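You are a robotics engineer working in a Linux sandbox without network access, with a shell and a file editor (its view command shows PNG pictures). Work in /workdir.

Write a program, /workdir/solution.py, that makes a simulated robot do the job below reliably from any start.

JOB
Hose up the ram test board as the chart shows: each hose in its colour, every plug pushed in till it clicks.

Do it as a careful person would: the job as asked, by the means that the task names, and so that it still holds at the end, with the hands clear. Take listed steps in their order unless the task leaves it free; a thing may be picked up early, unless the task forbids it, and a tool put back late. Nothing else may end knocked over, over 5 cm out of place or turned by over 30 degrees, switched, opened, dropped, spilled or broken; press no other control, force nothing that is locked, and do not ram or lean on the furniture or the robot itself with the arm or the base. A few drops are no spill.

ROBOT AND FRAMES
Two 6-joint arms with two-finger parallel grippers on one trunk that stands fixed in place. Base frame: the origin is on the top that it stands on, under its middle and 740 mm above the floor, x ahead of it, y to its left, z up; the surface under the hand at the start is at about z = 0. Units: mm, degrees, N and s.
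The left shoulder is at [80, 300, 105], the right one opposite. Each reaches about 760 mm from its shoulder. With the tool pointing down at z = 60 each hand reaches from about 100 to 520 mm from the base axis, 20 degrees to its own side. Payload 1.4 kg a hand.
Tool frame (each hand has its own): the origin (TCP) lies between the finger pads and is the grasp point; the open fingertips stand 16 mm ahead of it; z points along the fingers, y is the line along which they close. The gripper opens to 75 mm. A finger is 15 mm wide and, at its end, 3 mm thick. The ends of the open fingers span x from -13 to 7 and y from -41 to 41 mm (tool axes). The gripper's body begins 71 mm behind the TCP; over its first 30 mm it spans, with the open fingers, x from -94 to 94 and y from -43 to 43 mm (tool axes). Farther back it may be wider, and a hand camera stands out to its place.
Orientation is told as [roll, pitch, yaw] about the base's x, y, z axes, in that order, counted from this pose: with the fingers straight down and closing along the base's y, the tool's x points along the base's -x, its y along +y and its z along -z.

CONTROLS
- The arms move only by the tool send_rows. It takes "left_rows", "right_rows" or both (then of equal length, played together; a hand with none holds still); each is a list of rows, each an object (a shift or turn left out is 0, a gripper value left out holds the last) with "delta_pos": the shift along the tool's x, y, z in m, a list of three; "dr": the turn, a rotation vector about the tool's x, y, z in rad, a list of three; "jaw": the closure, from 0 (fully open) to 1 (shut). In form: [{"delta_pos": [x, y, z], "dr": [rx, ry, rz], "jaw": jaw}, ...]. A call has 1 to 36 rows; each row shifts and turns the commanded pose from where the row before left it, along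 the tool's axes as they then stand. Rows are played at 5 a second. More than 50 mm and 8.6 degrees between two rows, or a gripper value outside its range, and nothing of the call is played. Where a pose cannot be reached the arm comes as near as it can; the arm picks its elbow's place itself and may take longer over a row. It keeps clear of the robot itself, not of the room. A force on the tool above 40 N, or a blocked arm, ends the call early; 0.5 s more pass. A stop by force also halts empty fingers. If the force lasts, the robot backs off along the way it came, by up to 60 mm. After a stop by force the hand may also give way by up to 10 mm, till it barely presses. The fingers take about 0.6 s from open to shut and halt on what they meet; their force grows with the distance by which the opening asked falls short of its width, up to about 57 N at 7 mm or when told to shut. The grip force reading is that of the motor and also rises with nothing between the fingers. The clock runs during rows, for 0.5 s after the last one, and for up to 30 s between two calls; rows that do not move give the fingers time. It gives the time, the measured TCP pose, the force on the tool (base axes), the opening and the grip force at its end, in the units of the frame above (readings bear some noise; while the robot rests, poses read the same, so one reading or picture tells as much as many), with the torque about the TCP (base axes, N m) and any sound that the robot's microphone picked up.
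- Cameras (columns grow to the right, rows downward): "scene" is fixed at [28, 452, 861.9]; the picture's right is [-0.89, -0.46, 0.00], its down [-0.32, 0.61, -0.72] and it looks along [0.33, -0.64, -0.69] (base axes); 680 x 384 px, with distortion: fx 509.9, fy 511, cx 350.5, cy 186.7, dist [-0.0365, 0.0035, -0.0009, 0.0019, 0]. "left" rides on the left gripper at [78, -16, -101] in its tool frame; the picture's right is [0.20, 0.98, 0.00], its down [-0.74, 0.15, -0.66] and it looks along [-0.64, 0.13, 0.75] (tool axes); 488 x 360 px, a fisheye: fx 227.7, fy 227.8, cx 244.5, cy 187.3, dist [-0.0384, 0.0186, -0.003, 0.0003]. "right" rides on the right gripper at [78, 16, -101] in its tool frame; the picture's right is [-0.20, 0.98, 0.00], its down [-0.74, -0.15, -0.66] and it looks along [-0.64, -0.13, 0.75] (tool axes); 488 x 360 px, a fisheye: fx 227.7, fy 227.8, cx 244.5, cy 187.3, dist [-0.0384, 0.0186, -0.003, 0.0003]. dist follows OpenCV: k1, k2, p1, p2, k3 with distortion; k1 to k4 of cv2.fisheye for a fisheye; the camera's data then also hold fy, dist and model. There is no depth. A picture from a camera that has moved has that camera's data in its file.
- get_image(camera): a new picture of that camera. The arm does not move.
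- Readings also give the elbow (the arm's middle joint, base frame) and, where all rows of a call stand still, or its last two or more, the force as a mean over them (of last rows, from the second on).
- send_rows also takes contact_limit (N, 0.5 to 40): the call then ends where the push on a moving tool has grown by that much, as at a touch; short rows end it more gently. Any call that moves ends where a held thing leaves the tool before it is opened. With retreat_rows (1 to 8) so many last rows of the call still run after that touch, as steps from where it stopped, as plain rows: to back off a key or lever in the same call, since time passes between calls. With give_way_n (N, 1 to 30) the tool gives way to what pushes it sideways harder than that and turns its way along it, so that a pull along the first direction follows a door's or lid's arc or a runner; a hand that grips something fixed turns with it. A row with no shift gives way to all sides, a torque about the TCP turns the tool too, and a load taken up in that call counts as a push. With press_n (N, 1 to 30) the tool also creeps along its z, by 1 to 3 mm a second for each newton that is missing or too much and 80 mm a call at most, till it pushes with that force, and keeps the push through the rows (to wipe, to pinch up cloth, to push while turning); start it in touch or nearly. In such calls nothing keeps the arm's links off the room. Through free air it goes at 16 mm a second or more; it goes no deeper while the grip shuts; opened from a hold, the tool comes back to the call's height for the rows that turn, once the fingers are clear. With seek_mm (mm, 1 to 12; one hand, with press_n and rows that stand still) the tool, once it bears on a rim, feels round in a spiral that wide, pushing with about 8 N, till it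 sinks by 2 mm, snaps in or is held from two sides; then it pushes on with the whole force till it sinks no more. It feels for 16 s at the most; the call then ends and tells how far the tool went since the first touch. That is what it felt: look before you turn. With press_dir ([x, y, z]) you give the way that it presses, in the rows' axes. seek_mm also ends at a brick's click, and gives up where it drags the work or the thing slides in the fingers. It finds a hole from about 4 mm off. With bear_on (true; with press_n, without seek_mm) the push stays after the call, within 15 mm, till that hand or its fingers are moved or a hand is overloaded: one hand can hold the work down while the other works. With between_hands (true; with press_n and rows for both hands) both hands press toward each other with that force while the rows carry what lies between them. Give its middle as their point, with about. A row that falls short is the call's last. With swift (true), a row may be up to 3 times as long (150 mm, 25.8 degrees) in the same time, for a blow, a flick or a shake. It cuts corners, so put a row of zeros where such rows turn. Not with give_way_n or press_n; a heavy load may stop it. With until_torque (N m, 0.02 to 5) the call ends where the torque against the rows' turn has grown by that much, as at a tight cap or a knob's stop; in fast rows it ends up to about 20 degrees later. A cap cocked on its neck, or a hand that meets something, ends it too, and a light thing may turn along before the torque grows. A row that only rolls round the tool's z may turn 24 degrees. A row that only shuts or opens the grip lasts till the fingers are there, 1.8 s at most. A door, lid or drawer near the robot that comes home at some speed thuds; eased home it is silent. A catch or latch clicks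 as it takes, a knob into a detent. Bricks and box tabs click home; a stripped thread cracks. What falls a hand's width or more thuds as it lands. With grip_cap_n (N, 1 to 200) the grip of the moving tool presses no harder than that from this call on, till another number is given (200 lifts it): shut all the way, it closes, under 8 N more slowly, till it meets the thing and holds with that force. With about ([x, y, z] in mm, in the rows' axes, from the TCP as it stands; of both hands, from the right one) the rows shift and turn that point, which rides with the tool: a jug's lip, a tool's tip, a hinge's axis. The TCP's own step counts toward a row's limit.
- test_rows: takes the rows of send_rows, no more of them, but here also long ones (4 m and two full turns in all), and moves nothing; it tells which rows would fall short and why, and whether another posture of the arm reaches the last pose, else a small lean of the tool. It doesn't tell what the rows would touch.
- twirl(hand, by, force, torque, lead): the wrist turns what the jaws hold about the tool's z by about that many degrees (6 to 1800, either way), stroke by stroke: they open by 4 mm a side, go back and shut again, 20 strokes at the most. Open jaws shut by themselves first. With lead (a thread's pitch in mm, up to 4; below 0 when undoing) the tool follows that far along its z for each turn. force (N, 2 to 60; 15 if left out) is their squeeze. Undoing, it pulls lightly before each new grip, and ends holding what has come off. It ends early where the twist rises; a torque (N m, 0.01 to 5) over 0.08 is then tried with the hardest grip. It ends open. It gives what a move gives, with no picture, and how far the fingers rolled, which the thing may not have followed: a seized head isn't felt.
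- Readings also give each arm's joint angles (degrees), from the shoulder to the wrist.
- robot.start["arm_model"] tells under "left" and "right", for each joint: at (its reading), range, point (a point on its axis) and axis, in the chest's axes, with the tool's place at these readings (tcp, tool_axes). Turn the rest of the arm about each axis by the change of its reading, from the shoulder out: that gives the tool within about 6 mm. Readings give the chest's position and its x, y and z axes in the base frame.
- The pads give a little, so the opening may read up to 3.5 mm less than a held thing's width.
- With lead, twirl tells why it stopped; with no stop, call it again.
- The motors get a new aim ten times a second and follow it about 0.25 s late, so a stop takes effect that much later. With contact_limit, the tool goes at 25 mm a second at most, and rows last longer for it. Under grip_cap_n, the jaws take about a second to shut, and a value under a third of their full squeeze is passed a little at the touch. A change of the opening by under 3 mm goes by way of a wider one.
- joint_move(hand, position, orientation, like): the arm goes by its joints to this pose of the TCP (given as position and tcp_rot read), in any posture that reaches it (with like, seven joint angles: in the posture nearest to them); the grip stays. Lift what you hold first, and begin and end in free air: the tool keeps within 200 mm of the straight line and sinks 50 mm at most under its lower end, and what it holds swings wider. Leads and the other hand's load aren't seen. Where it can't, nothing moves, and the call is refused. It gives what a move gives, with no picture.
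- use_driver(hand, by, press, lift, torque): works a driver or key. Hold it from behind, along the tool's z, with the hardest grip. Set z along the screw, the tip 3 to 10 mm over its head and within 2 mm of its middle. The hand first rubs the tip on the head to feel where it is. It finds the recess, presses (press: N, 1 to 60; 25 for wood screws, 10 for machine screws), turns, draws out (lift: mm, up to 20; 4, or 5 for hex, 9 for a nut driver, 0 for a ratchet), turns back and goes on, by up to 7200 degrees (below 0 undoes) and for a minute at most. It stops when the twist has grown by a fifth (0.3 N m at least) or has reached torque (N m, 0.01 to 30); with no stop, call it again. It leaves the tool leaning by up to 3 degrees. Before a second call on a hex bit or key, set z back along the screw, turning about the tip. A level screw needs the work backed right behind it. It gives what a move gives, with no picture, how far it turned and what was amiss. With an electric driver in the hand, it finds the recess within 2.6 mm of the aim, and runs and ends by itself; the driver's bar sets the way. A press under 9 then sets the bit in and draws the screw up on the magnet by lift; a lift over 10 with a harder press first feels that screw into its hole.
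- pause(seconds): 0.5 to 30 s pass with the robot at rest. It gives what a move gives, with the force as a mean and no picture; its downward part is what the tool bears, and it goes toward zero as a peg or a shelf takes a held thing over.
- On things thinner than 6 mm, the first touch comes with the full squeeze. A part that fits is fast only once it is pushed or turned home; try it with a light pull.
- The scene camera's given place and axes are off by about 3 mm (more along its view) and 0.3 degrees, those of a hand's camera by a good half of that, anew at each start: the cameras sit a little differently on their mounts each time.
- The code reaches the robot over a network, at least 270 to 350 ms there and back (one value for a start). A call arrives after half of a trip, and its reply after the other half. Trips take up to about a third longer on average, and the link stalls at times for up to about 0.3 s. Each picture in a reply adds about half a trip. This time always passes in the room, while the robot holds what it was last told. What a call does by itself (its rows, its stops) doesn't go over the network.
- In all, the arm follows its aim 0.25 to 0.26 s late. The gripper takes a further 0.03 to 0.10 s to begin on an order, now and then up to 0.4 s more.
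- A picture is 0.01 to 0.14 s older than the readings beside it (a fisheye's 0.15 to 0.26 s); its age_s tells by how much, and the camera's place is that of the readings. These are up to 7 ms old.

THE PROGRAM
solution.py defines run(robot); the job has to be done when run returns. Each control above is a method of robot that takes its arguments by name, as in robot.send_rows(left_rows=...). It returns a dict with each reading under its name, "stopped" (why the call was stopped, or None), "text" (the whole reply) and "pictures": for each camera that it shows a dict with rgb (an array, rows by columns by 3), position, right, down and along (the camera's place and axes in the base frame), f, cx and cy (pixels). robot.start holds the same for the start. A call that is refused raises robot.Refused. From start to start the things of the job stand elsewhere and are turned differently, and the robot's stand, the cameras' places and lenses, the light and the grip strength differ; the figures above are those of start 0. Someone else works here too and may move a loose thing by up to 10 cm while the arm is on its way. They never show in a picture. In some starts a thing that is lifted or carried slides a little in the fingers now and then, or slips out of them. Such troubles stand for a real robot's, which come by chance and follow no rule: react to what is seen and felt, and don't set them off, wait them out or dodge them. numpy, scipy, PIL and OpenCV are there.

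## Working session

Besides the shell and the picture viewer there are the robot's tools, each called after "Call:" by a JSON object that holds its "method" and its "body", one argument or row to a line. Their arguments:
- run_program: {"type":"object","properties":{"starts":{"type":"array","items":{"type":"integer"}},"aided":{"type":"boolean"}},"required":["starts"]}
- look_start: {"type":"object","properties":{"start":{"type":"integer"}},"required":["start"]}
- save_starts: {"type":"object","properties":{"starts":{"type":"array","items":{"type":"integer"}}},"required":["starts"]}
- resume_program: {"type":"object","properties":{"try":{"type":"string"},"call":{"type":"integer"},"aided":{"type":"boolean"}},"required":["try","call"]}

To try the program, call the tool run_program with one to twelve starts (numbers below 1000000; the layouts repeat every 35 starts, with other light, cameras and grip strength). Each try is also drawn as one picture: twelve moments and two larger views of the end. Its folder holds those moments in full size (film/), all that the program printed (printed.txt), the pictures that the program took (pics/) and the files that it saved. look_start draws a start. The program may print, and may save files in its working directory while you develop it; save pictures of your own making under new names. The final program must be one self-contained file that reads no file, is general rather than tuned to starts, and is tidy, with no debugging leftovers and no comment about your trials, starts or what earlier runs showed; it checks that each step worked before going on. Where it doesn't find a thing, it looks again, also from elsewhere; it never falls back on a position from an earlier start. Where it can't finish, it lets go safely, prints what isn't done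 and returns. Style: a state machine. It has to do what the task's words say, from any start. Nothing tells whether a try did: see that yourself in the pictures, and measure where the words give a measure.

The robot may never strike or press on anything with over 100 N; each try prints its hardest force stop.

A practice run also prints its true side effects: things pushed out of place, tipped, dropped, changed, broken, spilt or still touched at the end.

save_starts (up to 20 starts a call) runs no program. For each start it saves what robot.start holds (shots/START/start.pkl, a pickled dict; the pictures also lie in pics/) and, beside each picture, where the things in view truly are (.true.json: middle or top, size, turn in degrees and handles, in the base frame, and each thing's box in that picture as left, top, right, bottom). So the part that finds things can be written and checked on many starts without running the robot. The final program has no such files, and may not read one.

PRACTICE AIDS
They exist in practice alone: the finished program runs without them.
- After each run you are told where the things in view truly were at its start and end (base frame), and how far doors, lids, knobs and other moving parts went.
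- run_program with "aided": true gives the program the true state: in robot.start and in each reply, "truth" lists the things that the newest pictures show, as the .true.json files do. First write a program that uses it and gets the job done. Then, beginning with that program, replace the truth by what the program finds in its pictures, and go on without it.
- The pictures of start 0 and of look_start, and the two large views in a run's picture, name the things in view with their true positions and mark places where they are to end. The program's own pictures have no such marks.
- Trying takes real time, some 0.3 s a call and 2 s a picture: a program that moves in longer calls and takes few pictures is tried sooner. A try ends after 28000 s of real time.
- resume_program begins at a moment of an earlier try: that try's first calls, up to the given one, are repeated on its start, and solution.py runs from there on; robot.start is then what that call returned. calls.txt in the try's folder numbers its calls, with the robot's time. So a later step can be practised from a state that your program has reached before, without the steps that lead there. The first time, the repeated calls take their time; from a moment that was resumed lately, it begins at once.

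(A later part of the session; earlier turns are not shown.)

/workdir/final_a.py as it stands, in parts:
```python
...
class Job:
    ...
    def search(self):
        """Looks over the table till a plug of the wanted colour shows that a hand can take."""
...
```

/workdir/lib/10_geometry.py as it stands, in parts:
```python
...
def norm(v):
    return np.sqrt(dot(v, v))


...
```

```bash
cd /workdir && cat lib/20_survey.py lib/30_room.py; cat mk.sh mk_all.sh
```

```text
# ---------------------------------------------------------------- the board, and the arms' true poses

PORTS = {'NOSE1': (55, 107, 41), 'TAIL1': (55, 27, 41), 'TAIL2': (55, -27, 41), 'NOSE2': (55, -107, 41),
         'OUT': (-55, 145, 43), 'P': (-55, 55, 43), 'A1': (-55, 13, 43), 'B1': (-55, -29, 43), 'A2': (-55, -71, 43),
         'B2': (-55, -113, 43)}
PORT_POINTS = np.array(list(PORTS.values()), float)
PORT_HEIGHT = PORT_POINTS[:, 2].mean()


def ring_kernel(inner, outer, step):
    n = int(14 / step)
    r = np.hypot(*np.mgrid[-n:n + 1, -n:n + 1]) * step
    k = np.clip((r - inner) / step + 0.5, 0, 1) * np.clip((outer - r) / step + 0.5, 0, 1)
    return (k / k.sum()).astype(np.float32)


def find_rings(picture, T, grid):
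    """Centres of the brass rings of free ports on a level grid, as seen from the camera pose T."""
    step = norm(grid[0, 1] - grid[0, 0])
    im = picture.sample(grid, T=T)
    yellow = ((im[..., 0] + im[..., 1]) / 2 - im[..., 2]) / (cv2.blur(im.mean(2), (int(25 / step),) * 2) + 25)

    def mean(image, inner, outer):
        return cv2.filter2D(image, -1, ring_kernel(inner, outer, step))

    ring, hole = mean(yellow, 4.2, 7.8), mean(yellow, -1, 3)
    score = ring - 0.25 * hole - 0.75 * mean(yellow, 10, 13)
    clutter = np.sqrt(np.maximum(mean(yellow ** 2, 10.5, 13) - mean(yellow, 10.5, 13) ** 2, 0))
    peaks = (score == cv2.dilate(score, np.ones((11, 11)))) & (score - clutter > 0.04) & (ring - hole > 0.01)
    i, j = np.array(np.nonzero(peaks[1:-1, 1:-1])) + 1
    centres = grid[i, j]
    for before, after, axis in ((score[i - 1, j], score[i + 1, j], grid[1, 0] - grid[0, 0]),
                                (score[i, j - 1], score[i, j + 1], grid[0, 1] - grid[0, 0])):
        centres = centres + np.outer((before - after) / np.minimum(before - 2 * score[i, j] + after, -1e-9) / 2, axis)
    return centres


def is_bare(picture, port):
    """Whether the port at this place shows brass all round a dark hole."""
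    centres, circle = level_grid(port, 3, 3, 0.75).reshape(-1, 1, 3), toward(np.arange(0, 360, 30))
    ring, hole = picture.sample(centres + 5.8 * circle), picture.sample(centres + circle)
    yellow = ((ring[..., 0] + ring[..., 1]) / 2 - ring[..., 2]) / (ring.mean(-1) + 25)
    brass = (yellow.min(1) > 0.165) & (picture.sample(centres + 5.8 * circle, picture.shares['orange']).mean(1) < 0.15)
    return (brass & (np.sort(ring[..., 1], 1)[:, 1] > 1.08 * (hole[..., 1].mean(1) + 10))).any()


def match_rings(rings, ports, reach):
    """For each port the ring that it is in the best near-rigid fit (or -1), and the fit's score."""
    seen, model = rings[:, 0] + 1j * rings[:, 1], ports[:, 0] + 1j * ports[:, 1]
    pairs = np.argwhere(np.abs(seen[:, None] - model) < reach)
    best, match = 0.0, np.full(len(ports), -1)
    for n, (i, j) in enumerate(pairs):
        for k, l in pairs[:n]:
            scale = (seen[i] - seen[k]) / (model[j] - model[l]) if j != l else 0
            if abs(scale - 1) < 0.2:
                d = np.abs(((model - model[j]) * scale + seen[i])[:, None] - seen)
                score = np.exp(-(d.min(1) / 7) ** 2).sum() - 0.3 * abs(seen[i] - model[j]) / reach
                if score > best:
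                    best, match = score, np.where(d.min(1) < 9, d.argmin(1), -1)
    return match, best


class Survey:
    """Kalman estimate of the board's place, the joints' sag, and each arm's joint offsets, camera mount and foot."""

    BOARD, SAG = slice(0, 3), slice(3, 7)
    JOINTS = {'left': slice(7, 13), 'right': slice(22, 28)}
    MOUNT = {'left': slice(13, 19), 'right': slice(28, 34)}
    SHIFT = {'left': slice(19, 22), 'right': slice(34, 37)}
    WOBBLE = np.array([0.14] * 3 + [0.5] * 3)
    HOME = np.array([0.0, 25.0, 76.0, 80.0, 90.0, 0.0])

    def __init__(self, mounts):
        self.mounts = mounts
        arm = np.r_[0, 0.2, -0.7, np.zeros(9), 3, 0, 2.7]
        doubt = np.r_[0.5, 0.4, 0.5, 3.0, 2.0, 3.0, [0.15] * 3, [1.3] * 3, [1.5] * 3]
        self.x = np.r_[300, -120, 0, 0.06, 0.13, 0.2, 0.9, arm, arm]
        self.P = np.diag(np.r_[200, 200, 2, 0.02, 0.04, 0.1, 0.25, doubt, doubt] ** 2)

    def board(self, x=None):
        bx, by, yaw = (self.x if x is None else x)[self.BOARD]
        return pose(about(2, yaw), [bx, by, 0])

    def port(self, name):
        return apply(self.board(), PORTS[name])

    def error(self, hand, q, x=None):
        """By how much the true joint angles exceed their readings q."""
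        x = self.x if x is None else x
        return x[self.JOINTS[hand]] + (x[self.SAG] * gravity_torques(hand, q)) @ np.eye(6)[1:5]

    def mount(self, hand, x=None):
        return nudged(self.mounts[hand], (self.x if x is None else x)[self.MOUNT[hand]])

    def foot(self, hand, x):
        """An arm is mounted so that its joints' offsets turn the tool at its home pose, but hardly shift it."""
        read, true = forward(hand, self.HOME + np.outer([0, 1], x[self.JOINTS[hand]]))[:, :3, 3]
        return DRAWN_FOOT[hand] + read - true + x[self.SHIFT[hand]]

    def camera(self, hand, q, x):
        return shifted(forward(hand, q + self.error(hand, q, x)), self.foot(hand, x) - FOOT[hand]) @ self.mount(hand, x)

    def learn(self, hand, q, picture, free, reach):
        """Finds the free ports in a hand's picture, learns from them and sets the picture's true pose."""
        picture.T = self.camera(hand, q, self.x)
        ports = apply(self.board(), PORT_POINTS[free])
        grid = apply(self.board(), level_grid(UP * PORT_HEIGHT, 70 + reach, 160 + reach, 1.0))
        rings = find_rings(picture, picture.T, grid)
        match, score = match_rings(rings, ports, reach)
        if score < (5.2 if reach > 100 else 3.5 if reach > 20 else 1.5):
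            return 0
        x = np.r_[self.x, np.zeros(6)]
        P = np.diag(np.r_[np.zeros(len(self.x)), self.WOBBLE ** 2])
        P[:-6, :-6] = self.P
        prior, T = x.copy(), picture.T
        if reach > 100:
            x[:2] += (rings[match] - ports)[match >= 0, :2].mean(0)
        for final in (False, False, True):
            points, pixels = PORT_POINTS[free][match >= 0], picture.project(rings[match[match >= 0]], T).ravel()

            def predict(v):
                return picture.project(apply(self.board(v), points), nudged(self.camera(hand, q, v), v[-6:])).ravel()

            y, H = jacobian(predict, x, 0.01)
            noise = np.eye(len(y)) * (0.3 if final else 0.8) ** 2
            gain = P @ H.T @ np.linalg.inv(H @ P @ H.T + noise)
            x = prior + gain @ (pixels - y - H @ (prior - x))
            T = nudged(self.camera(hand, q, x), x[-6:])
            if not final:
                grid = apply(self.board(x), level_grid(UP * PORT_HEIGHT, 75, 165, 1.0))
                rings = find_rings(picture, T, grid)
                if len(rings) < 2:
                    return 0
                d = norm((apply(self.board(x), PORT_POINTS[free])[:, None] - rings)[..., :2])
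                match = np.where(d.min(1) < 3, d.argmin(1), -1)
                if (match >= 0).sum() < 2:
                    return 0
        if np.sqrt(np.mean((predict(x) - pixels) ** 2)) > 1.0 or np.abs(x[-6:] / self.WOBBLE).max() > 4:
            return 0
        self.x, self.P, picture.T = x[:-6], (P - gain @ H @ P)[:-6, :-6], T
        FOOT.update({side: self.foot(side, self.x) for side in SIDE})
        return len(points)



# ---------------------------------------------------------------- shapes: hands, arms, hoses and what is in the way

HOSE_LENGTH, PLUG_LENGTH, PLUG_RADIUS, PIN_LENGTH = 290.0, 42.0, 7.5, 8.0
OPENING = 75.0

# Balls as x, y, z, radius and the room that they want; a finger's y counts from its pad.
FINGER = np.array([[x, r - 0.5, z, r, room] for z, r, room, xs in (
    (14, 2, 2, (2, -8)), (4, 4.5, 3, (1, -9, -18)), (-12, 8.5, 5, (-3, -17, -30)), (-32, 13.5, 7, (-8, -28, -46)),
    (-48, 14, 9, (-10, -35, -58, -80))) for x in xs])
PALM = np.array([[x, y, -70, 19, 10] for x in (-14, -45, -77) for y in (-31, 0, 31)]
                + [[-44, 0, z, 30, 12] for z in (-105, -140)]
                + [[25, 5, -120, 11, 10], [55, 10, -115, 11, 10], [85, 16, -110, 18, 10]], float)
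LINK_RADII = np.array([38, 35, 35, 40, 36, 36, 48, 52, 55, 42, 42, 42, 50, 50], float)
FINGERS, HAND, NEAR_LINKS = 2 * len(FINGER), 2 * len(FINGER) + len(PALM), 4
KEEP_OFF = np.r_[np.full(HAND, 11.0), np.full(len(LINK_RADII), 20.0)]  # each ball's margin toward the other arm

# Boxes in the board's frame, as two corners: its plate and blocks, then the wall and the neighbours.
BLOCKS = np.array([[[-97, -180, -50], [97, 180, 10]], [[29, -178, 0], [71, 178, 42]],
                   [[-81, -134, 0], [-39, 76, 44]], [[-39, -110, 0], [-12, 10, 38]], [[-88, 124, 0], [-35, 164, 44]]], float)
AROUND = np.array([[[325, -2000, 0], [900, 2000, 900]], [[-130, 540, 0], [900, 2000, 70]],
                   [[110, 480, 0], [900, 2000, 300]], [[-50, -2000, 0], [900, -500, 900]]], float)
CHART, CHART_SLOPE = np.array([[120, -218, -50], [400, 218, 270]], float), 0.45
TRUNK = np.array([[0, 0, 20, 60], [0, 0, 55, 58], [0, 0, 90, 52]] + [[-0.3 * s, 0, 120 + s, 36] for s in range(0, 500, 35)])
PLATES = np.array([[[30, 195, 0], [90, 405, 55]], [[30, -405, 0], [90, -195, 55]]], float)

Shape = namedtuple('Shape', 'centres radii room tool')


def hand_balls(hand, opening):
    finger = FINGER + [0, opening / 2, 0, 0, 0]
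    return np.concatenate([finger, finger * [1, -1, 1, 1, 1], PALM * [1, SIDE[hand], 1, 1, 1]])


def arm_shape(hand, q, opening):
    """The balls that stand for an arm, and its tool's pose."""
    joints, axes, T = chain(hand, q)
    shoulder, elbow, bend, wrist = np.moveaxis(joints, -2, 0)
    motor, base = -SIDE[hand] * axes[..., 3, :], FOOT[hand] + 0 * wrist
    crook = np.cross(unit(bend - elbow), axes[..., 0, :])
    links = [wrist, wrist + 35 * motor, wrist + 62 * motor, bend]
    links += [bend + t * (elbow - bend) + s * crook for t, s in ((0.2, 9), (0.4, 18), (0.64, 40), (0.88, 50))]
    links += [elbow + t * (shoulder - elbow) for t in (0, 0.25, 0.5, 0.75)] + [base, base - 54 * UP]
    parts = hand_balls(hand, opening)
    return Shape(np.concatenate([apply(T, parts[:, :3]), np.stack(links, -2)], -2), np.r_[parts[:, 3], LINK_RADII],
                 np.r_[parts[:, 4], np.full(len(links), 15.0)], T)


def box_distance(points, box):
    d = np.abs(points - box.mean(0)) - (box[1] - box[0]) / 2
    return norm(np.maximum(d, 0)) + np.minimum(np.maximum(np.maximum(d[..., 0], d[..., 1]), d[..., 2]), 0)


def ball_distance(points, centres, radii):
    """From each point to the nearest of the balls."""
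    a, b = points.astype(np.float32), centres.astype(np.float32)
    squares = dot(a, a)[..., None] + dot(b, b)[..., None, :] - 2 * a @ np.swapaxes(b, -1, -2)
    return (np.sqrt(np.maximum(squares, 0)) - np.asarray(radii, np.float32)).min(-1)


def cramp(hand, q, shape, extra=0.0):
    """How near an arm is to itself, to the plates under the arms and to the ends of its ranges: at 1 it is stuck."""
    centres, radii, far = shape.centres[..., :HAND, :], shape.radii[:HAND], slice(HAND + NEAR_LINKS + 1, None)
    own = (ball_distance(centres, shape.centres[..., far, :], shape.radii[far]) - radii).min(-1)
    plates = (np.minimum(*(box_distance(centres, box) for box in PLATES)) - radii).min(-1)
    wrist_out = dot(shape.centres[..., HAND, :] - FOOT[hand], toward(SIDE[hand] * q[..., 0]))
    return np.max([(55 + extra / 2 - own) / 23, (24 + extra / 2 - plates) / 15, (75 - wrist_out) / 45,
                   (10 - slack(q)) / 8], 0)


def along(plug, s):
    """The point on a plug's axis s behind its tip. A plug's pose has its origin at the tip and z toward the hose."""
    return plug[..., :3, 3] + s * plug[..., :3, 2]


def leaning(plug):
    """The way that a hose leaves a held plug: it is bent somewhat away from the hand, along the plug's x."""
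    return unit(plug[..., :3, 2] + 0.35 * plug[..., :3, 0])


def curve(*knots):
    t = np.linspace(0.15, 1, 14)[:, None]
    weights = np.hstack([(1 - t) ** 3, 3 * t * (1 - t) ** 2, 3 * t * t * (1 - t), t ** 3])
    return weights @ np.stack(np.broadcast_arrays(*knots), -2)


def hanging(plug, drift=None):
    """The tip of the far plug of a hose that dangles from this one, and points along that hose.

    Drift is how far that tip was seen to be off its usual place: outward, sideways and up."""
    lean = leaning(plug)
    rise, rises = np.degrees(np.arcsin(np.clip(lean[..., 2], -1, 1))), [-90, -65, -20, 10, 40, 70]
    out, drop = np.interp(rise, rises, [0, 60, 110, 128, 136, 132]), np.interp(rise, rises, [353, 338, 300, 268, 235, 205])
    offset = np.stack([out, 0 * out, -drop], -1) + (0 if drift is None else drift)
    tip = along(plug, 21) + (about(2, heading(lean)) @ offset[..., None])[..., 0]
    return tip, curve(along(plug, PLUG_LENGTH), along(plug, PLUG_LENGTH) + 90 * lean, tip + 220 * UP, tip)


def spanned(a, b):
    """Points along a hose between two plugs."""
    stiff = PLUG_LENGTH + np.maximum(230 - 0.6 * norm(along(a, 77) - along(b, 77)), 90)[..., None]
    return curve(along(a, PLUG_LENGTH), along(a, stiff), along(b, stiff), along(b, PLUG_LENGTH))


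def tension(a, b):
    """How taut a hose between two plugs is, or how far it is drawn back over a hand that holds one: 1 is too much."""
    way = unit(along(b, 77) - along(a, 77))
    backs = np.maximum([-dot(way, a[..., :3, 0]), dot(way, b[..., :3, 0])], 0)
    stiff = 35 + 75 * backs
    needed = stiff.sum(0) + norm(along(a, PLUG_LENGTH + stiff[0, ..., None]) - along(b, PLUG_LENGTH + stiff[1, ..., None]))
    return np.maximum((needed - HOSE_LENGTH + 40) / 65, 0.92 * backs.max(0))


def hooking(plug, other):
    """A cost for a hose that leads off sideways from a held plug, and so may catch on the corner of the hand's body."""
    way = ((along(other, 77) - along(plug, 77))[..., None, :] @ plug[..., :3, :3])[..., 0, :]
    aside = heading(way + np.maximum(way[..., 2:], 0) * [0.35, 0, 0])
    return np.minimum(np.abs(aside) / 55, 1.7) ** 3


def arch(a, b):
    """Balls along a hose that stands between the ports at a and b; they grow toward the top, since it may lean."""
    t = np.linspace(0, np.pi, 21)[:, None]
    height = 2 * HOSE_LENGTH / np.pi - norm(b - a) / 2 - 4
    return np.hstack([(a + b) / 2 + np.cos(t) * (a - b) / 2 + UP * (PLUG_LENGTH - PIN_LENGTH + height * np.sin(t)),
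                      4 + 0.2 * height * np.sin(t)])


class Room:
    """The things that stand still: table, board, chart, the robot's trunk and the hoses that are in."""

    def __init__(self, survey):
        self.survey, self.chart = survey, CHART * [1, 3, 1]
        self.links, self.anchor = [], None  # the ports of the hoses that are in, and of one that is in with one plug
        self.parked = None  # the port in whose mouth that hose's other plug stands
        self.reached_for = None  # the port of a plug that is to be taken, and so is not in the way

    def board_found(self):
        self.chart = CHART

    @property
    def free(self):
        return np.array([not any(port in link for link in (*self.links, (self.anchor, self.parked))) for port in PORTS])

    @property
    def standing(self):
        """The ports whose plugs are to be left alone."""
        return [port for port, free in zip(PORTS, self.free) if not free and port != self.reached_for]

    def seated(self, port):
        """The pose of a plug that is home in a port; as no hand holds it, it has no x and y."""
        return pose(np.diag(UP), self.survey.port(port) - PIN_LENGTH * UP)

    def to_chart(self, points):
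        p = apply(inv(self.survey.board()), points)
        return 0.91 * box_distance(p - CHART_SLOPE * p[..., 2:] * [1, 0, 0], self.chart)

    def things(self, points):
        """Distance from the nearest hard thing on the table."""
        p, d = apply(inv(self.survey.board()), points), self.to_chart(points)
        for box in (*BLOCKS, *AROUND):
            d = np.minimum(d, box_distance(p, box))
        d = np.minimum(d, ball_distance(points, TRUNK[:, :3], TRUNK[:, 3]))
        plugs = [PORTS[port] + height * UP for port in self.standing for height in (7, 17, 27)]
        if plugs:
            d = np.minimum(d, ball_distance(p, np.array(plugs), PLUG_RADIUS))
        return d

    def hard(self, points):
        return np.minimum(self.things(points), points[..., 2])

    def resting(self, points):
        """These points, each at the height of the axis of a plug that lies there on the table or the board."""
        p, z = apply(inv(self.survey.board()), points)[..., :2], 0.0
        for low, high in BLOCKS:
            z = np.maximum(z, high[2] * ((p > low[:2]) & (p < high[:2])).all(-1))
        return points * [1, 1, 0] + np.multiply.outer(z + PLUG_RADIUS, UP)

    def soft(self, points):
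        """Distance from the nearest hose that is in."""
        links = self.links + [(self.anchor, self.parked)] * bool(self.anchor and self.parked)
        if not links:
            return np.full(points.shape[:-1], 999.0)
        balls = np.concatenate([arch(*map(self.survey.port, link)) for link in links])
        return ball_distance(points, balls[:, :3], balls[:, 3])

    def squash(self, hand, tools):
        """How hard a hand at each of these poses bears on the hoses that are in.

        They are stiffest near their plugs, and the hand's body, unlike its fingers, may hook them."""
        balls, total = hand_balls(hand, 2 * PLUG_RADIUS), np.zeros(tools.shape[:-2])
        for link, part in product(self.links, (balls, balls[FINGERS:])):
            points = arch(*map(self.survey.port, link))[:, :3]
            from_plug = HOSE_LENGTH / 2 - np.abs(np.linspace(-0.5, 0.5, len(points))) * HOSE_LENGTH
            depth = np.maximum(8 - ball_distance(apply(inv(tools), points), part[:, :3], part[:, 3]), 0)
            total += depth @ (80 / (1200 + from_plug ** 2))
        return total

    def leeway(self, points, ends, balls, above=0.0):
        """How near the lines from near these points to their ends come to a ball or, above that height, a thing."""
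        line = (points + 18 * unit(ends - points))[..., None, :]
        line = line + np.linspace(0, 1, 24)[:, None] ** 1.5 * (ends[..., None, :] - line)
        return np.minimum(ball_distance(line, *balls), np.where(line[..., 2] > above, self.things(line), 99)).min(-1)
#!/bin/bash
cd /workdir; cat lib/*.py exp/00_dev.py exp/$1.py > solution.py; python3 -c "import ast;ast.parse(open('solution.py').read())"
#!/bin/bash
cd /workdir; echo "$@" | tr ' ' '\n' | OMP_NUM_THREADS=1 OPENBLAS_NUM_THREADS=1 xargs -P2 -I{} sh -c 'python3 mock.py {} > /tmp/mock{}.out 2>&1'
for s in "$@"; do echo "$s: $(grep -h 'hoses known' /tmp/mock$s.out) $(grep -E 'STATE' /tmp/mock_start$s/log.txt | grep -v -E 'calibrate|find_board' | awk '{print $4}' | sed 's/hand_over/H/;s/pick/p/;s/plug_first/1/;s/plug_second/2/;s/let_go/LG/;s/lift_clear/LC/;s/lay_down/LD/;s/finish/F/;s/unplug/UP/;s/retake/RT/;s/check/C/' | tr -d '\n') $(tail -1 /tmp/mock_start$s/log.txt)"; grep SETBACK /tmp/mock_start$s/log.txt | cut -d' ' -f5- | cut -c1-110| sort | uniq -c; done
```

```bash
cd /workdir && ls -t *.py | head -40 | tr '\n' ' '; echo; ls exp; cat exp/e9.py; cat exp/00_dev.py | head -120; ls -la *.pkl data 2>/dev/null | head -30; nproc; df -h . | tail -1
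```

```text
q68.py q67.py final_a.py solution.py unused.py q66.py q65.py q64.py q63.py q62.py q61.py q60.py q59.py snap.py q43.py mock_extra.py p21.py q58.py q57.py q56.py q55.py dev.py q54.py q53.py q52.py q51.py q50.py q48.py st2.py st.py q47.py q46.py q45.py q44.py mock.py q42.py q41.py q40.py q39.py q38.py 
00_dev.py
e1.py
e10.py
e11.py
e2.py
e3.py
e4.py
e5.py
e6.py
e7.py
e8.py
e9.py
em.py

def run(robot): main(robot, 2500, 20)


import os, time, pickle, re, traceback
np.set_printoptions(precision=1, suppress=True, linewidth=200)
START = int(re.findall(r'start(\d+)', os.getcwd())[-1]) if 'start' in os.getcwd() else 0
LOGF = open('log.txt', 'a'); SPY = None; PICS = {}; T0 = time.time()
def log(*a):
    print(f'[{SPY.n} {SPY.t:.0f}]' if SPY else '', *a, file=LOGF, flush=True)
class Spy:
    def __init__(s, robot):
        global SPY; SPY = s
        s.robot = robot; s.start = robot.start; s.Refused = robot.Refused; s.truth = robot.start.get('truth') or []; s.n = 0; s.t = 0; s.keys = set(robot.start)
    def __getattr__(s, name):
        def call(**kw):
            s.n += 1
            try: r = getattr(s.robot, name)(**kw)
            except s.Refused as e: log('   REFUSED', name, str(e)[:200]); raise
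            s.t = r.get('t') or s.t
            if r.get('truth'): s.truth = r['truth']
            new = {k: r[k] for k in r if k not in s.keys and 'joints allow' not in k and k != 'taken' and 'mean force' not in k and 'stop' not in k and 'first touch' not in k and str(r[k]) != 'snap'}
            if new or r.get('stopped') and 'seek_mm' not in kw: log('   call', name, (r.get('stopped') or '')[:90], str(new)[:300])
            s.last = r
            return r
        return call
def plugs(colour=''):
    return sorted([t for t in SPY.truth if t['name'].endswith('hose plug') and t['name'].startswith(colour)], key=lambda t: t['centre'][0])
def brief(ps): return [([int(v) for v in t['centre']], int(t['yaw']), t['tilt']) for t in ps]
_look = Rig.look; TAG = ['']
def look(self, hand, reach=12):
    p = _look(self, hand, reach)
    PICS[SPY.n] = dict({k: v for k, v in p.__dict__.items() if k not in ('rgb', 'shares')}, tag=TAG[0], x=self.survey.x.copy(), truth=SPY.truth, mounts=self.survey.mounts)
    p.n = SPY.n; pickle.dump(PICS, open('pics.pkl', 'wb'))
    a = self.arms[hand]
    if TAG[0] == 'calibrate' and not p.ports: log('look', hand, TAG[0], p.ports, self.survey.x[:3], 'lag', a.joints() - a.aim)
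    return p
Rig.look = look
def explain(rig, joints):
    out = []
    for hand, q in joints.items():
        c, r, room, T = arm_shape(hand, q, rig.arms[hand].reading('opening')); o = OTHER[hand]
        oc, orad, _, _ = arm_shape(o, joints.get(o, rig.arms[o].goal()), rig.arms[o].reading('opening'))
        for name, d in (('hard', rig.room.hard(c[:-2]) - r[:-2]), ('arm', ball_distance(c[:-2], oc, orad) - r[:-2]), ('soft', rig.room.soft(c[:-2]) - r[:-2]), ('own', ball_distance(c[:HAND], c[HAND + NEAR_LINKS + 1:], r[HAND + NEAR_LINKS + 1:]) - r[:HAND])):
            if d.min() < 15: out.append(f'{name} {d.min():.0f}@{d.argmin()}')
        out.append(f'{hand} {q.round()} tcp {T[:3, 3].round()} slack {slack(q):.0f};')
    shapes = {h: arm_shape(h, joints.get(h, a.goal()), a.reading('opening')) for h, a in rig.arms.items()}
    return ' '.join(out) + f' crowd {rig.crowding(joints):.2f} hose {rig.hose_crowding(joints, shapes, False):.2f} cramp {max(cramp(h, q, shapes[h]) for h, q in joints.items()):.2f}'
_route = Rig.route
def route(self, goals):
    try: way = _route(self, goals)
    except Setback:
        log('NO ROUTE from', explain(self, {h: self.arms[h].goal() for h in goals}), '\n   to', explain(self, goals))
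        import sys; L = sys.exc_info()[2].tb_next.tb_frame.f_locals
        for a, b in zip(L['way'], L['way'][1:]):
            ln = L['line'](a, b); t = L['tight'](ln, 0); log('   edge', len(ln), explain(self, dict(zip(goals, ln[t.argmax()]))))
        raise
    Q = {h: np.concatenate([np.linspace(a[h], b[h], 15) for a, b in zip(way, way[1:])]) for h in goals}; t = self.crowding(Q); i = t.argmax()
    if t[i] > max(0.55, t[0] + 0.05, t[-1] + 0.05): log('   tight way', TAG[0], f'{i}/{len(t)} ends {t[0]:.2f} {t[-1]:.2f}', explain(self, {h: q[i] for h, q in Q.items()}))
    return way
Rig.route = route

JOB = None
def parts_of(job): return dict(job=job, rig=job.rig, survey=job.survey, room=job.room, left=job.arms['left'], right=job.arms['right'])
def snapshot(job, name):
    D = {k: {a: v for a, v in o.__dict__.items() if a not in ('rig', 'arms', 'survey', 'room', 'robot')} for k, o in parts_of(job).items()}
    D['rig']['state'] = {k: v for k, v in job.rig.state.items() if k != 'pictures'}
    for k in ('seats', 'hung'):
        v = D['job'][k]; D['job'][k] = v and ([tuple(s) for s in v] if k == 'seats' else tuple(v))
    pickle.dump((name, D, SPY.t, SPY.truth), open(f'snap_{SPY.n}.pkl', 'wb'))
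def restore(robot, run, n):
    name, D, t, truth = pickle.load(open(f'/workdir/runs/{run}/snap_{n}.pkl', 'rb'))
    robot.start = pickle.load(open('/workdir/shots/0/start.pkl', 'rb')); job = Job(robot); robot.keys |= set(robot.start); robot.n = n; robot.t = t; robot.truth = truth
    for k, o in parts_of(job).items(): o.__dict__.update(D[k])
    job.seats = job.seats and [Seat(*s) for s in job.seats]; job.hung = job.hung and Hung(*job.hung)
    FOOT.update({h: job.survey.foot(h, job.survey.x) for h in SIDE})
    first = [getattr(job, name)]; decide = job.decide
    def once(): return first.pop() if first else decide()
    once.__name__ = 'decide'; job.decide = once
    return job
def main(robot, limit=1e9, patience=6, resume=None):
    global JOB, PATIENCE, LIMIT
    robot = Spy(robot); job = JOB = restore(robot, *resume) if resume else Job(robot)
    PATIENCE = patience; LIMIT = limit + robot.t
    try: job.run()
    except TimeoutError: pass
    except Exception: log(traceback.format_exc())
    log('END left', len(job.hoses), 'real', round(time.time() - T0), 'cpu', round(time.process_time()))
def traced(name):
    f = getattr(Job, name)
    def g(self, *a, **k):
        TAG[0] = name; t = time.process_time()
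        if name not in ('plan', 'find_board', 'calibrate'): snapshot(self, name)
        if name not in ('search', 'plan'): log('STATE', name, self.hoses[0] if self.hoses else '', self.holders(), self.room.anchor or '')
        try: return f(self, *a, **k)
        except (Setback, SPY.Refused) as e: log('  SETBACK', name, str(e)[:150], 'line', [fr.lineno for fr in traceback.extract_tb(e.__traceback__)][1:], [fr.name for fr in traceback.extract_tb(e.__traceback__)][2:]); raise
    g.__name__ = name; setattr(Job, name, g)
for _n in 'find_board calibrate plan search pick hand_over lift_clear let_go plug_first plug_second retake unplug check finish'.split(): traced(_n)
def near_truth(plug):
    c = along(plug, 21); ps = plugs()
    if not ps: return ''
    t = min(ps, key=lambda t: norm(c - t['centre'])); return f"truth {t['name'][:5]} {np.array(t['centre']) - c} tilt {t['tilt']} yaw {t['yaw']}"
_inspect = Job.inspect
def inspect(self, hand, guess, radius):
    log('  inspect', hand, along(guess, 21), f'hd {heading(guess[:3, 2]):.0f}')
    try: plug, pictures = _inspect(self, hand, guess, radius)
    except Setback: log('  lost; truth', brief(plugs(self.colour))); raise
    log('  found', along(plug, 21), 'off', along(plug, 21) - along(guess, 21), f'hd {heading(plug[:3, 2]):.0f} tilt {np.degrees(np.arccos(plug[2, 2])):.0f} scores', [round(float(score_of([p], self.colour, plug)), 2) for p in pictures], near_truth(plug))
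    for p in pictures: PICS[p.n]['plug'] = plug
    if self.rig.dangling: P = self.held(); log(f'  held {P[:3, 3]} x_z {P[2, 0]:.2f} rise {np.degrees(np.arcsin(P[2, 2])):.0f} drift', (plug[:3, 3] - hanging(P)[0]) @ about(2, heading(leaning(P))))
    return plug, pictures
Job.inspect = inspect
_refine = refine
def refine(pictures, colour, plug, level=False):
    out = _refine(pictures, colour, plug, level)
    if len(pictures) == 4 or len(pictures) == 1 and TAG[0] == 'pick': PICS[pictures[-1].n]['plug'] = out; log('  exact', along(out, 21) - along(plug, 21), f'{np.degrees(norm(out[:3, 2] - plug[:3, 2])):.1f}', [round(float(score_of([p], colour, out)), 2) for p in pictures])
    return out
_take = Job.take
def take(self, hand, plug, pictures, tool, opening):
    try: _take(self, hand, plug, pictures, tool, opening)
    finally:
        a = self.arms[hand]; T = a.tool()
-rw-r--r-- 1 agent agent     66654 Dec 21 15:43 calib.pkl
-rw-r--r-- 1 agent agent 112257789 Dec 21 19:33 groups.pkl
-rw-r--r-- 1 agent agent 104780762 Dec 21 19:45 groups2.pkl
-rw-r--r-- 1 agent agent    432563 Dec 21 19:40 obs13.pkl
2
/dev/vda        252G  4.7G   77G   6% /
```

```bash
cd /workdir && for r in 018 019 020 021 022; do echo "== $r: $(ls -d runs/${r}_* | wc -l)"; grep -h SETBACK runs/${r}_*/log.txt | cut -d' ' -f5- | cut -c1-90 | sort | uniq -c | sort -rn; done; echo == 023; cat runs/023_*/printed.txt | sort | uniq -c | sort -rn
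```

```text
== 018: 12
      8 SETBACK search no orange plug is to be seen within reach line [1407] []
      7 SETBACK hand_over the blue plug is not where it was expected line [1576, 1883, 1443] ['ins
      4 SETBACK hand_over the fingers did not shut on the plug alone line [1585, 1897, 1469] ['tak
      3 SETBACK pick the plug cannot be reached line [1480] []
      2 SETBACK hand_over the orange plug has moved line [1585, 1897, 1458] ['take', 'take']
      2 SETBACK hand_over the blue plug has moved line [1585, 1897, 1458] ['take', 'take']
      1 SETBACK unplug a move was cut short line [1730, 1511, 1087, 1963, 968] ['hoist', 'travel',
      1 SETBACK search a move was cut short line [1408, 1353, 1124, 1087, 1963, 968] ['look_around
      1 SETBACK plug_second row 1 steps farther than a row can; nothing moved line [1667, 1622, 16
      1 SETBACK plug_first there is no free way for the arm line [1654, 1077, 1828, 1072] ['travel
      1 SETBACK pick the orange plug is not where it was expected line [1477, 1883, 1443] ['inspec
      1 SETBACK let_go there is no free way for the arm line [1592, 1077, 1828, 1072] ['travel', '
      1 SETBACK hand_over the black plug is not where it was expected line [1576, 1883, 1443] ['in
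      1 SETBACK hand_over a move was cut short line [1585, 1897, 1462, 876, 870, 1963, 968] ['take
      1 SETBACK check the orange hose has come out line [1756] []
      1 SETBACK check the blue hose has come out line [1756] []
== 019: 12
     21 SETBACK retake the blue plug is not where it was expected line [1755, 1744, 1926, 1466] ['
     13 SETBACK lay_down there is no place to put the plug down line [1734] []
     12 SETBACK retake the plug cannot be reached line [1755, 1747] ['take_standing']
      5 SETBACK hand_over the fingers did not shut on the plug alone line [1621, 1940, 1499] ['tak
      4 SETBACK let_go there is no free way for the arm line [1635, 1095, 1871, 1090] ['travel', '
      3 SETBACK pick the plug cannot be reached line [1511] []
      3 SETBACK pick the black plug is not where it was expected line [1507, 1926, 1466] ['inspect
      3 SETBACK hand_over the blue plug has moved line [1621, 1940, 1488] ['take', 'take']
      3 SETBACK hand_over the black plug has moved line [1621, 1940, 1488] ['take', 'take']
      2 SETBACK unplug there is no place to look from line [1768, 1744, 1926, 1456, 1141] ['take_s
      2 SETBACK plug_second a move was cut short line [1709, 1105, 2013, 984] ['travel', 'play', '
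      2 SETBACK pick a move was cut short line [1512, 1940, 1492, 891, 885, 2013, 984] ['take', 't
      2 SETBACK hand_over the orange plug is not where it was expected line [1610, 1926, 1466] ['i
      2 SETBACK hand_over the orange plug has moved line [1621, 1940, 1488] ['take', 'take']
      1 SETBACK unplug the orange plug is not where it was expected line [1768, 1744, 1926, 1466] 
      1 SETBACK search no black plug is to be seen within reach line [1430] []
      1 SETBACK retake the blue plug has moved line [1755, 1748, 1940, 1488] ['take_standing', 'ta
      1 SETBACK plug_second a move was cut short line [1710, 1665, 1645, 891, 885, 2013, 984] ['pu
      1 SETBACK plug_first the plug does not go into TAIL2 line [1698, 1671] ['push_in']
      1 SETBACK pick the black plug has moved line [1512, 1940, 1488] ['take', 'take']
      1 SETBACK hand_over the black plug is not where it was expected line [1610, 1926, 1466] ['in
      1 SETBACK check the orange hose has come out line [1799] []
== 020: 12
     19 SETBACK unplug there is no place for both hands over the board line [1773, 2013, 1696] ['s
      8 SETBACK hand_over there is no free way for the arm line [1609, 1118, 1099, 1882, 1094] ['r
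      6 SETBACK plug_second there is no way to the port line [1713] []
      5 SETBACK hand_over the fingers did not shut on the plug alone line [1626, 1951, 1504] ['tak
      5 SETBACK hand_over the blue plug has moved line [1626, 1951, 1493] ['take', 'take']
      3 SETBACK plug_second the plug does not go into B2 line [1716, 2046, 1676] ['g', 'push_in']
      3 SETBACK pick the fingers did not shut on the plug alone line [1517, 1951, 1504] ['take', '
      3 SETBACK hand_over the orange plug has moved line [1626, 1951, 1493] ['take', 'take']
      2 SETBACK hand_over the plug has slipped from the left hand line [1615, 2046, 1937, 1461, 11
      2 SETBACK hand_over the orange plug is not where it was expected line [1615, 2046, 1937, 147
      2 SETBACK hand_over the black plug has moved line [1626, 1951, 1493] ['take', 'take']
      1 SETBACK unplug the plug has slipped from the left hand line [1774, 1754, 1951, 1498, 888, 
      1 SETBACK plug_second the plug has slipped from the right hand line [1716, 2046, 1666, 888, 
      1 SETBACK plug_second the plug has slipped from the right hand line [1715, 1109, 2024, 985, 
      1 SETBACK plug_second the plug has slipped from the left hand line [1716, 2046, 1666, 888, 2
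      1 SETBACK plug_first the plug has slipped from the right hand line [1704, 2046, 1670, 1653, 
      1 SETBACK plug_first the plug has slipped from the right hand line [1704, 2046, 1666, 888, 2
      1 SETBACK plug_first a pose is out of reach line [1704, 2046, 1683, 886] ['g', 'push_in', 'm
      1 SETBACK pick the orange plug is not where it was expected line [1512, 2046, 1937, 1471] ['
      1 SETBACK pick the black plug is not where it was expected line [1512, 2046, 1937, 1471] ['g
      1 SETBACK pick a move was cut short line [1511, 1118, 1109, 2024, 987] ['rest', 'travel', 'p
      1 SETBACK hand_over there is no free way for the arm line [1626, 1951, 1484, 1099, 1882, 109
      1 SETBACK hand_over there is no free way for the arm line [1615, 2046, 1937, 1461, 1146, 109
      1 SETBACK hand_over the black plug is not where it was expected line [1615, 2046, 1937, 1471
      1 SETBACK find_board the board is not in sight line [1311] []
== 021: 12
      3 SETBACK retake the orange plug is not where it was expected line [1771, 1759, 1959, 1489] 
      2 SETBACK plug_first the plug does not go into TAIL2 line [1739, 1710] ['push_in']
      2 SETBACK hand_over the blue plug has moved line [1644, 1973, 1511] ['take', 'take']
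      1 SETBACK pick the orange plug is not where it was expected line [1530, 1959, 1489] ['inspec
      1 SETBACK let_go a move was cut short line [1660, 1999, 915, 2046, 997] ['jaws', 'jaws', 'pl
== 022: 12
      9 SETBACK pick a move was cut short line [1542, 1996, 1522, 907, 901, 2069, 1004] ['take', '
      2 SETBACK hand_over the black plug is not where it was expected line [1640, 1982, 1496] ['in
== 023
      5 hand_over: the blue plug has moved
      4 pick: a move was cut short
      3 hand_over: the fingers did not shut on the plug alone
      1 unplug: the plug cannot be reached
      1 plug_second: the plug has slipped from the right hand
      1 plug_second: the plug does not go into A2
      1 plug_first: the plug does not go into TAIL1
      1 hand_over: the plug has slipped from the right hand
      1 hand_over: the orange plug is not where it was expected
      1 hand_over: the orange plug has moved
      1 hand_over: the blue plug is not where it was expected
      1 hand_over: the black plug is not where it was expected
      1 hand_over: the black plug has moved
      1 find_board: the board is not in sight
```

```bash
cd /workdir && sed -n 120,200p exp/00_dev.py; grep -B4 "has moved" runs/02[01]_*/log.txt runs/019_*/log.txt | grep -E "exact|moved|found" | cut -c1-200 | head -80
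```

```text
        a = self.arms[hand]; T = a.tool()
        log('  take', hand, 'op', a.reading('opening'), f'hd {heading(T[:3, 1]) - 90:.0f}', '' if a.grip is None else f'slant {slant_of(a.grip):.0f} at {along(a.grip, BITE)} tipz {apply(T, [[-13, 0, 16], [7, 0, 16]])[:, 2].min():.1f} crowd {self.rig.crowding({hand: a.goal()}, reaching=True):.2f}')
        if a.grip is not None and len(self.holders()) == 2 and TAG[0] == 'hand_over':
            o = self.arms[OTHER[hand]]; P = o.tool() @ o.grip; log(f'  twist {130 * self.twist_cost(o.hand, P, heading(T[:3, 2])) ** .5:.0f} holder at {P[:3, 3]} rise {np.degrees(np.arcsin(P[2, 2])):.0f} hd {heading(P[:3, 2]):.0f}')
Job.take = take
def tipstate(arm, truth=False):
    port = JOB.survey.port(JOB.seat(arm.hand).port); P = arm.tool() @ arm.grip; R = about(2, heading(arm.tool()[:3, 2]))
    s = f"{(P[:3, 3] - port) @ R} lean {np.degrees(P[:3, 2] @ R)[:2]} op {arm.reading('opening')} {SPY.last.get('heard') or ''}"
    if truth and plugs():
        SPY.get_image(camera=arm.hand); t = min(plugs(), key=lambda t: norm(along(P, 21) - t['centre'])); s += f" truth {(t['centre'] - along(P, 21)) @ R} z {t['centre'][2]} tilt {t['tilt']}"
    return s
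_feel, _push, _sync = Arm.feel, Arm.push, Arm.sync
def feel(self, plug, radius, rows):
    log('  PORT', JOB.seat(self.hand).port, self.hand, f'hd {heading(self.tool()[:3, 2]):.0f} slant {slant_of(self.grip):.0f} hover', tipstate(self, True), '|', explain(self.rig, {self.hand: self.goal()}))
    _feel(self, plug, radius, rows); log('   felt', radius, tipstate(self))
def push(self, plug, force, tilt):
    _push(self, plug, force, tilt); log('   push', force, tipstate(self, 'snap' not in str(SPY.last.get('heard'))))
def sync(self):
    was, q, t = self.adrift, self.joints(), SPY.t; _sync(self)
    if was: log('   sync', self.hand, self.joints() - q, round(SPY.t - t, 1))
Arm.feel, Arm.push, Arm.sync = feel, push, sync

_jaws = Arm.jaws
def jaws(self, opening):
    out = _jaws(self, opening)
    if not opening and not PLUG_GRIP < out < MORE_THAN_PLUG:
        SPY.get_image(camera=self.hand); T = self.tool(); log('  closure', out, 'truth in tool', [(apply(inv(T), t['centre']).round(), t['name'][:4]) for t in plugs() if norm(t['centre'] - T[:3, 3]) < 70])
    return out
Arm.jaws = jaws
_choose = Rig.choose
def choose(self, poses, cost, limit=0.7, **options):
    out = _choose(self, poses, cost, limit, **options)
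    import sys; who = sys._getframe(1).f_code.co_name
    if out[0] is None and who in ('stations', 'meeting', 'approach', 'hoist', 'view', 'rest') + WATCH:
        if not len(cost): log('  NO CANDIDATES', who); return out
        J = {h: inverse(h, T if T.ndim == 4 else T[:, None]) for h, T in poses.items()}; sl = np.min([slack(q).min(1) for q in J.values()], 0); ok = np.flatnonzero(sl > 10 - 8 * limit)[:1500]
        if not len(ok): log('  NO CHOICE', who, 'best slack', sl.max().round(1), {h: q[sl.argmax()][slack(q[sl.argmax()]).argmin()] for h, q in J.items()}); return out
        t = self.crowding({h: q[ok] for h, q in J.items()}, **options); i = t.max(1).argmin()
        log('  NO CHOICE', who, len(ok), t[i].round(2).tolist(), explain(self, {h: q[ok[i], t[i].argmax()] for h, q in J.items()}))
    return out
Rig.choose = choose; WATCH = ()

_make_plan = make_plan
def make_plan(rig, hoses, colours):
    order, seats = _make_plan(rig, hoses, colours)
    log('PLAN', [h[1] for h in order], [f'{s.hand} {s.port} hd {HEADINGS[s.costs.min(1).argmin()]:.0f} c {s.costs.min():.1f}' for s in seats]); return order, seats
_trace = trace; HOSE = [None]
def trace(pictures, colour, plug):
    HOSE[0] = out = _trace(pictures, colour, plug)
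    for p in pictures: PICS[p.n]['hose'] = out
    return out
_approach = Job.approach
def approach(self, hand, plug, costs, opening):
    steps, cost = _approach(self, hand, plug, costs, opening)
    if steps is not None:
        b = hand_balls(hand, 40.); log(f'  approach cost {cost:.1f} clear {ball_distance(apply(inv(steps[2]), HOSE[0]), b[:, :3], b[:, 3]).min() - 3:.0f} bulge {norm(apply(inv(plug), HOSE[0][-1])[:2]):.0f} slant {slant_of(inv(steps[2]) @ plug):.0f} tight {self.rig.crowding({hand: inverse(hand, steps)}, reaching=True, opening=opening).max():.2f}')
    return steps, cost
Job.approach = approach
_stations = Job.stations
def stations(self, hand, grip, steps, costs):
    st, wait = _stations(self, hand, grip, steps, costs); o = self.arms[OTHER[hand]]; P = forward(o.hand, wait) @ o.grip; H = st[2] @ grip
    log(f'  wait at {(P[:3, 3] - H[:3, 3]) @ H[:3, :3]} axis {P[:3, 2] @ H[:3, :3]} tension {tension(st[:3] @ grip, P[None] + 0 * st[:3]).max():.2f}', explain(self.rig, {hand: inverse(hand, st[2]), o.hand: wait})); return st, wait
Job.stations = stations
_is_bare = is_bare
def is_bare(picture, port):
    out = _is_bare(picture, port); i = norm(apply(JOB.survey.board(), PORT_POINTS) - port).argmin()
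    if out != JOB.room.free[i]: log('   port', list(PORTS)[i], 'BARE' if out else 'free but not seen so')
    return out
_play = Rig.play; DQ = []
def play(self, paths, opening=None, **options):
    n = {h: len(a.barred) for h, a in self.arms.items()}
    try: _play(self, paths, opening, **options)
    except Setback:
        for h in paths:
            if len(self.arms[h].barred) > n[h] or 'force' in (SPY.last.get('stopped') or '') or 'block' in (SPY.last.get('stopped') or ''):
                log('   CUT', explain(self, {h: self.arms[h].goal()}), 'path', paths[h][::max(len(paths[h]) // 4, 1)].round().tolist(), 'other', self.arms[OTHER[h]].goal(), 'F', self.arms[h].reading('force'))
        raise
    for h in paths: a = self.arms[h]; DQ.append((h, a.joints(), a.aim, a.reading('force'), a.reading('moment')))
    pickle.dump(DQ, open('dq.pkl', 'wb'))
    if SPY.t > LIMIT: raise TimeoutError
Rig.play = play; LIMIT = 1e9
runs/020_start110/log.txt-[282 1119]   exact [ 0.1  3.2 -2. ] 5.5 [0.75, 0.63, 0.38, 0.38]
runs/020_start110/log.txt:[282 1119]   SETBACK hand_over the black plug has moved line [1626, 1951, 1493] ['take', 'take']
runs/020_start114/log.txt-[248 950]   exact [-0.1 -2.  -1.3] 15.8 [0.88, 0.59, 0.81, 0.81]
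runs/020_start114/log.txt:[248 950]   SETBACK hand_over the black plug has moved line [1626, 1951, 1493] ['take', 'take']
runs/020_start126/log.txt-[231 924]   exact [-0.5  0.7 -0.4] 1.0 [0.81, 0.77, 0.49, 0.49]
runs/020_start126/log.txt:[231 924]   SETBACK hand_over the blue plug has moved line [1626, 1951, 1493] ['take', 'take']
runs/020_start126/log.txt-[240 965]   exact [ 0.4  0.9 -0.8] 2.8 [0.7, 0.83, 0.46, 0.46]
runs/020_start126/log.txt:[240 965]   SETBACK hand_over the blue plug has moved line [1626, 1951, 1493] ['take', 'take']
runs/020_start133/log.txt-[367 1508]   exact [-1.  -3.5  0.5] 40.5 [0.82, 0.7, 0.85, 0.85]
runs/020_start133/log.txt:[367 1508]   SETBACK hand_over the orange plug has moved line [1626, 1951, 1493] ['take', 'take']
runs/020_start133/log.txt-[377 1555]   exact [-1.3 -1.   0. ] 4.6 [0.87, 0.4, 0.39, 0.39]
runs/020_start133/log.txt:[377 1555]   SETBACK hand_over the orange plug has moved line [1626, 1951, 1493] ['take', 'take']
runs/020_start147/log.txt-[145 612]   exact [-0.  0.  0.] 0.1 [0.98, 0.89, 0.15, 0.15]
runs/020_start147/log.txt:[145 612]   SETBACK hand_over the blue plug has moved line [1626, 1951, 1493] ['take', 'take']
runs/020_start147/log.txt-[172 715]   exact [-0. -0.  0.] 0.1 [0.89, 0.83, 0.15, 0.15]
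runs/020_start147/log.txt:[172 715]   SETBACK hand_over the blue plug has moved line [1626, 1951, 1493] ['take', 'take']
runs/020_start147/log.txt-[181 761]   exact [-0. -0.  0.] 0.0 [0.88, 0.85, 0.15, 0.15]
runs/020_start147/log.txt:[181 761]   SETBACK hand_over the blue plug has moved line [1626, 1951, 1493] ['take', 'take']
runs/020_start168/log.txt-[382 1574]   exact [ 0.  0. -0.] 0.2 [0.64, 0.4, 0.13, 0.13]
runs/020_start168/log.txt:[382 1574]   SETBACK hand_over the orange plug has moved line [1626, 1951, 1493] ['take', 'take']
runs/021_start203/log.txt-[200 751]   exact [-1.   0.6  0.5] 2.0 [0.88, 0.78, 0.26, 0.26]
runs/021_start203/log.txt:[200 751]   SETBACK hand_over the blue plug has moved line [1644, 1973, 1511] ['take', 'take']
runs/021_start238/log.txt-[200 746]   exact [-0.4  1.9 -0.3] 3.7 [0.44, 0.75, 0.2, 0.2]
runs/021_start238/log.txt:[200 746]   SETBACK hand_over the blue plug has moved line [1644, 1973, 1511] ['take', 'take']
runs/019_start112/log.txt-[230 932]   exact [-0.4  0.8  0.3] 3.0 [0.85, 0.91, 0.49, 0.49]
runs/019_start112/log.txt:[230 932]   SETBACK hand_over the blue plug has moved line [1621, 1940, 1488] ['take', 'take']
runs/019_start112/log.txt-[424 1759]   found [ 127.4 -179.8   24.1] off [ 37.2 -75.    3.9] hd 28 tilt 40 scores [0.68, 0.71] truth blue  [  3.6 -13.2  -7.1] tilt 39 yaw -4.0
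runs/019_start112/log.txt-[426 1768]   exact [  1.5 -12.3  -6.3] 17.3 [0.82, 0.89, 0.96, 0.96]
runs/019_start112/log.txt:[426 1768]   SETBACK retake the blue plug has moved line [1755, 1748, 1940, 1488] ['take_standing', 'take', 'take']
runs/019_start134/log.txt-[68 239]   found [294.  203.8   1.1] off [ 0.4  3.1 -6.4] hd 163 tilt 83 scores [0.61, 0.62] truth black [1.  0.2 6.9] tilt 87 yaw -108.0
runs/019_start134/log.txt-[70 249]   exact [ 2.1  0.4 -6. ] 6.7 [0.59, 0.61, 0.32, 0.32]
runs/019_start134/log.txt-[70 249]   exact [-4.3 -3.7  0. ] 7.5 [0.39]
runs/019_start134/log.txt:[70 249]   SETBACK pick the black plug has moved line [1512, 1940, 1488] ['take', 'take']
runs/019_start134/log.txt-[454 1810]   exact [ 0.  0. -0.] 0.1 [0.75, 0.77, 0.15, 0.15]
runs/019_start134/log.txt:[454 1810]   SETBACK hand_over the orange plug has moved line [1621, 1940, 1488] ['take', 'take']
runs/019_start16/log.txt-[258 1014]   exact [0.4 0.1 0.6] 7.1 [0.87, 0.45, 0.17, 0.17]
runs/019_start16/log.txt:[258 1014]   SETBACK hand_over the black plug has moved line [1621, 1940, 1488] ['take', 'take']
runs/019_start39/log.txt-[219 833]   exact [ 1.2 -4.6 -1.1] 19.9 [0.79, 0.8, 0.85, 0.85]
runs/019_start39/log.txt:[219 833]   SETBACK hand_over the black plug has moved line [1621, 1940, 1488] ['take', 'take']
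runs/019_start48/log.txt-[124 461]   exact [ 1.9  1.1 -1.8] 2.4 [0.52, 0.65, 0.48, 0.48]
runs/019_start48/log.txt:[124 461]   SETBACK hand_over the blue plug has moved line [1621, 1940, 1488] ['take', 'take']
runs/019_start53/log.txt-[434 1690]   exact [-0.2 -1.1  0.4] 1.6 [0.69, 0.76, 0.36, 0.36]
runs/019_start53/log.txt:[434 1690]   SETBACK hand_over the orange plug has moved line [1621, 1940, 1488] ['take', 'take']
runs/019_start69/log.txt-[428 1777]   exact [ 0.1  0.8 -2.1] 2.1 [0.79, 0.91, 0.35, 0.35]
runs/019_start69/log.txt:[428 1777]   SETBACK hand_over the black plug has moved line [1621, 1940, 1488] ['take', 'take']
runs/019_start98/log.txt-[318 1200]   exact [-0.7 -1.   0.6] 1.2 [0.87, 0.84, 0.38, 0.38]
runs/019_start98/log.txt:[318 1200]   SETBACK hand_over the blue plug has moved line [1621, 1940, 1488] ['take', 'take']
```

```bash
cd /workdir && python3 - <<'E'
import re,glob,numpy as np
rows=[]
for f in sorted(glob.glob('runs/0[12][0-9]_*/log.txt')):
    if f[5:8]<'017': continue
    st=None
    for l in open(f):
        m=re.search(r"STATE (\w+) \('(\w+)'",l)
        if m: st=m.groups()
        m=re.search(r'exact \[(.*?)\] ([\d.]+) \[(.*)\]',l)
        if m:
            s=[float(x) for x in m.group(3).split(',')]
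            if len(s)==4: rows.append((st[0],st[1],s[0],s[1],s[2],np.linalg.norm([float(x) for x in m.group(1).split()]),float(m.group(2))))
for state in ('pick','hand_over','unplug','retake'):
    for c in ('blue','orange','black'):
        a=np.array([r[2:] for r in rows if r[0]==state and r[1]==c])
        if len(a): print(state,c,len(a),'near pct',np.percentile(a[:,2],[0,2,5,10,25,50]).round(2),'pair',np.percentile(a[:,:2].min(1),[0,5,50]).round(2),'shift',np.percentile(a[:,3],[50,90,100]).round(1), (a[:,2]<0.5).sum())
E
```

```text
pick blue 120 near pct [0.84 0.9  0.93 0.94 0.97 0.98] pair [0.67 0.81 0.93] shift [2.1 4.  7.9] 0
pick orange 104 near pct [0.72 0.8  0.83 0.85 0.87 0.9 ] pair [0.6  0.71 0.86] shift [1.8 4.3 7.2] 0
pick black 57 near pct [0.32 0.51 0.6  0.64 0.82 0.86] pair [0.54 0.61 0.81] shift [1.  4.1 8.1] 1
hand_over blue 175 near pct [0.15 0.23 0.47 0.55 0.72 0.82] pair [0.29 0.53 0.78] shift [1.1 2.5 8.2] 12
hand_over orange 160 near pct [0.13 0.37 0.69 0.77 0.85 0.9 ] pair [0.21 0.54 0.72] shift [1. 2. 7.] 6
hand_over black 66 near pct [0.17 0.36 0.56 0.69 0.84 0.91] pair [0.45 0.61 0.75] shift [1.7 3.3 5.2] 3
unplug blue 13 near pct [0.64 0.68 0.74 0.82 0.85 0.88] pair [0.87 0.88 0.94] shift [0.6 0.9 1.1] 0
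unplug orange 9 near pct [0.83 0.84 0.85 0.87 0.89 0.9 ] pair [0.76 0.8  0.91] shift [1.  1.6 2.6] 0
unplug black 2 near pct [0.83 0.83 0.84 0.85 0.87 0.92] pair [0.76 0.77 0.84] shift [0.6 1.  1. ] 0
retake blue 9 near pct [0.57 0.6  0.65 0.72 0.82 0.87] pair [0.81 0.81 0.9 ] shift [ 0.8  4.1 13.9] 0
retake orange 8 near pct [0.75 0.76 0.78 0.81 0.88 0.92] pair [0.6  0.63 0.92] shift [0.3 1.  2. ] 0
```

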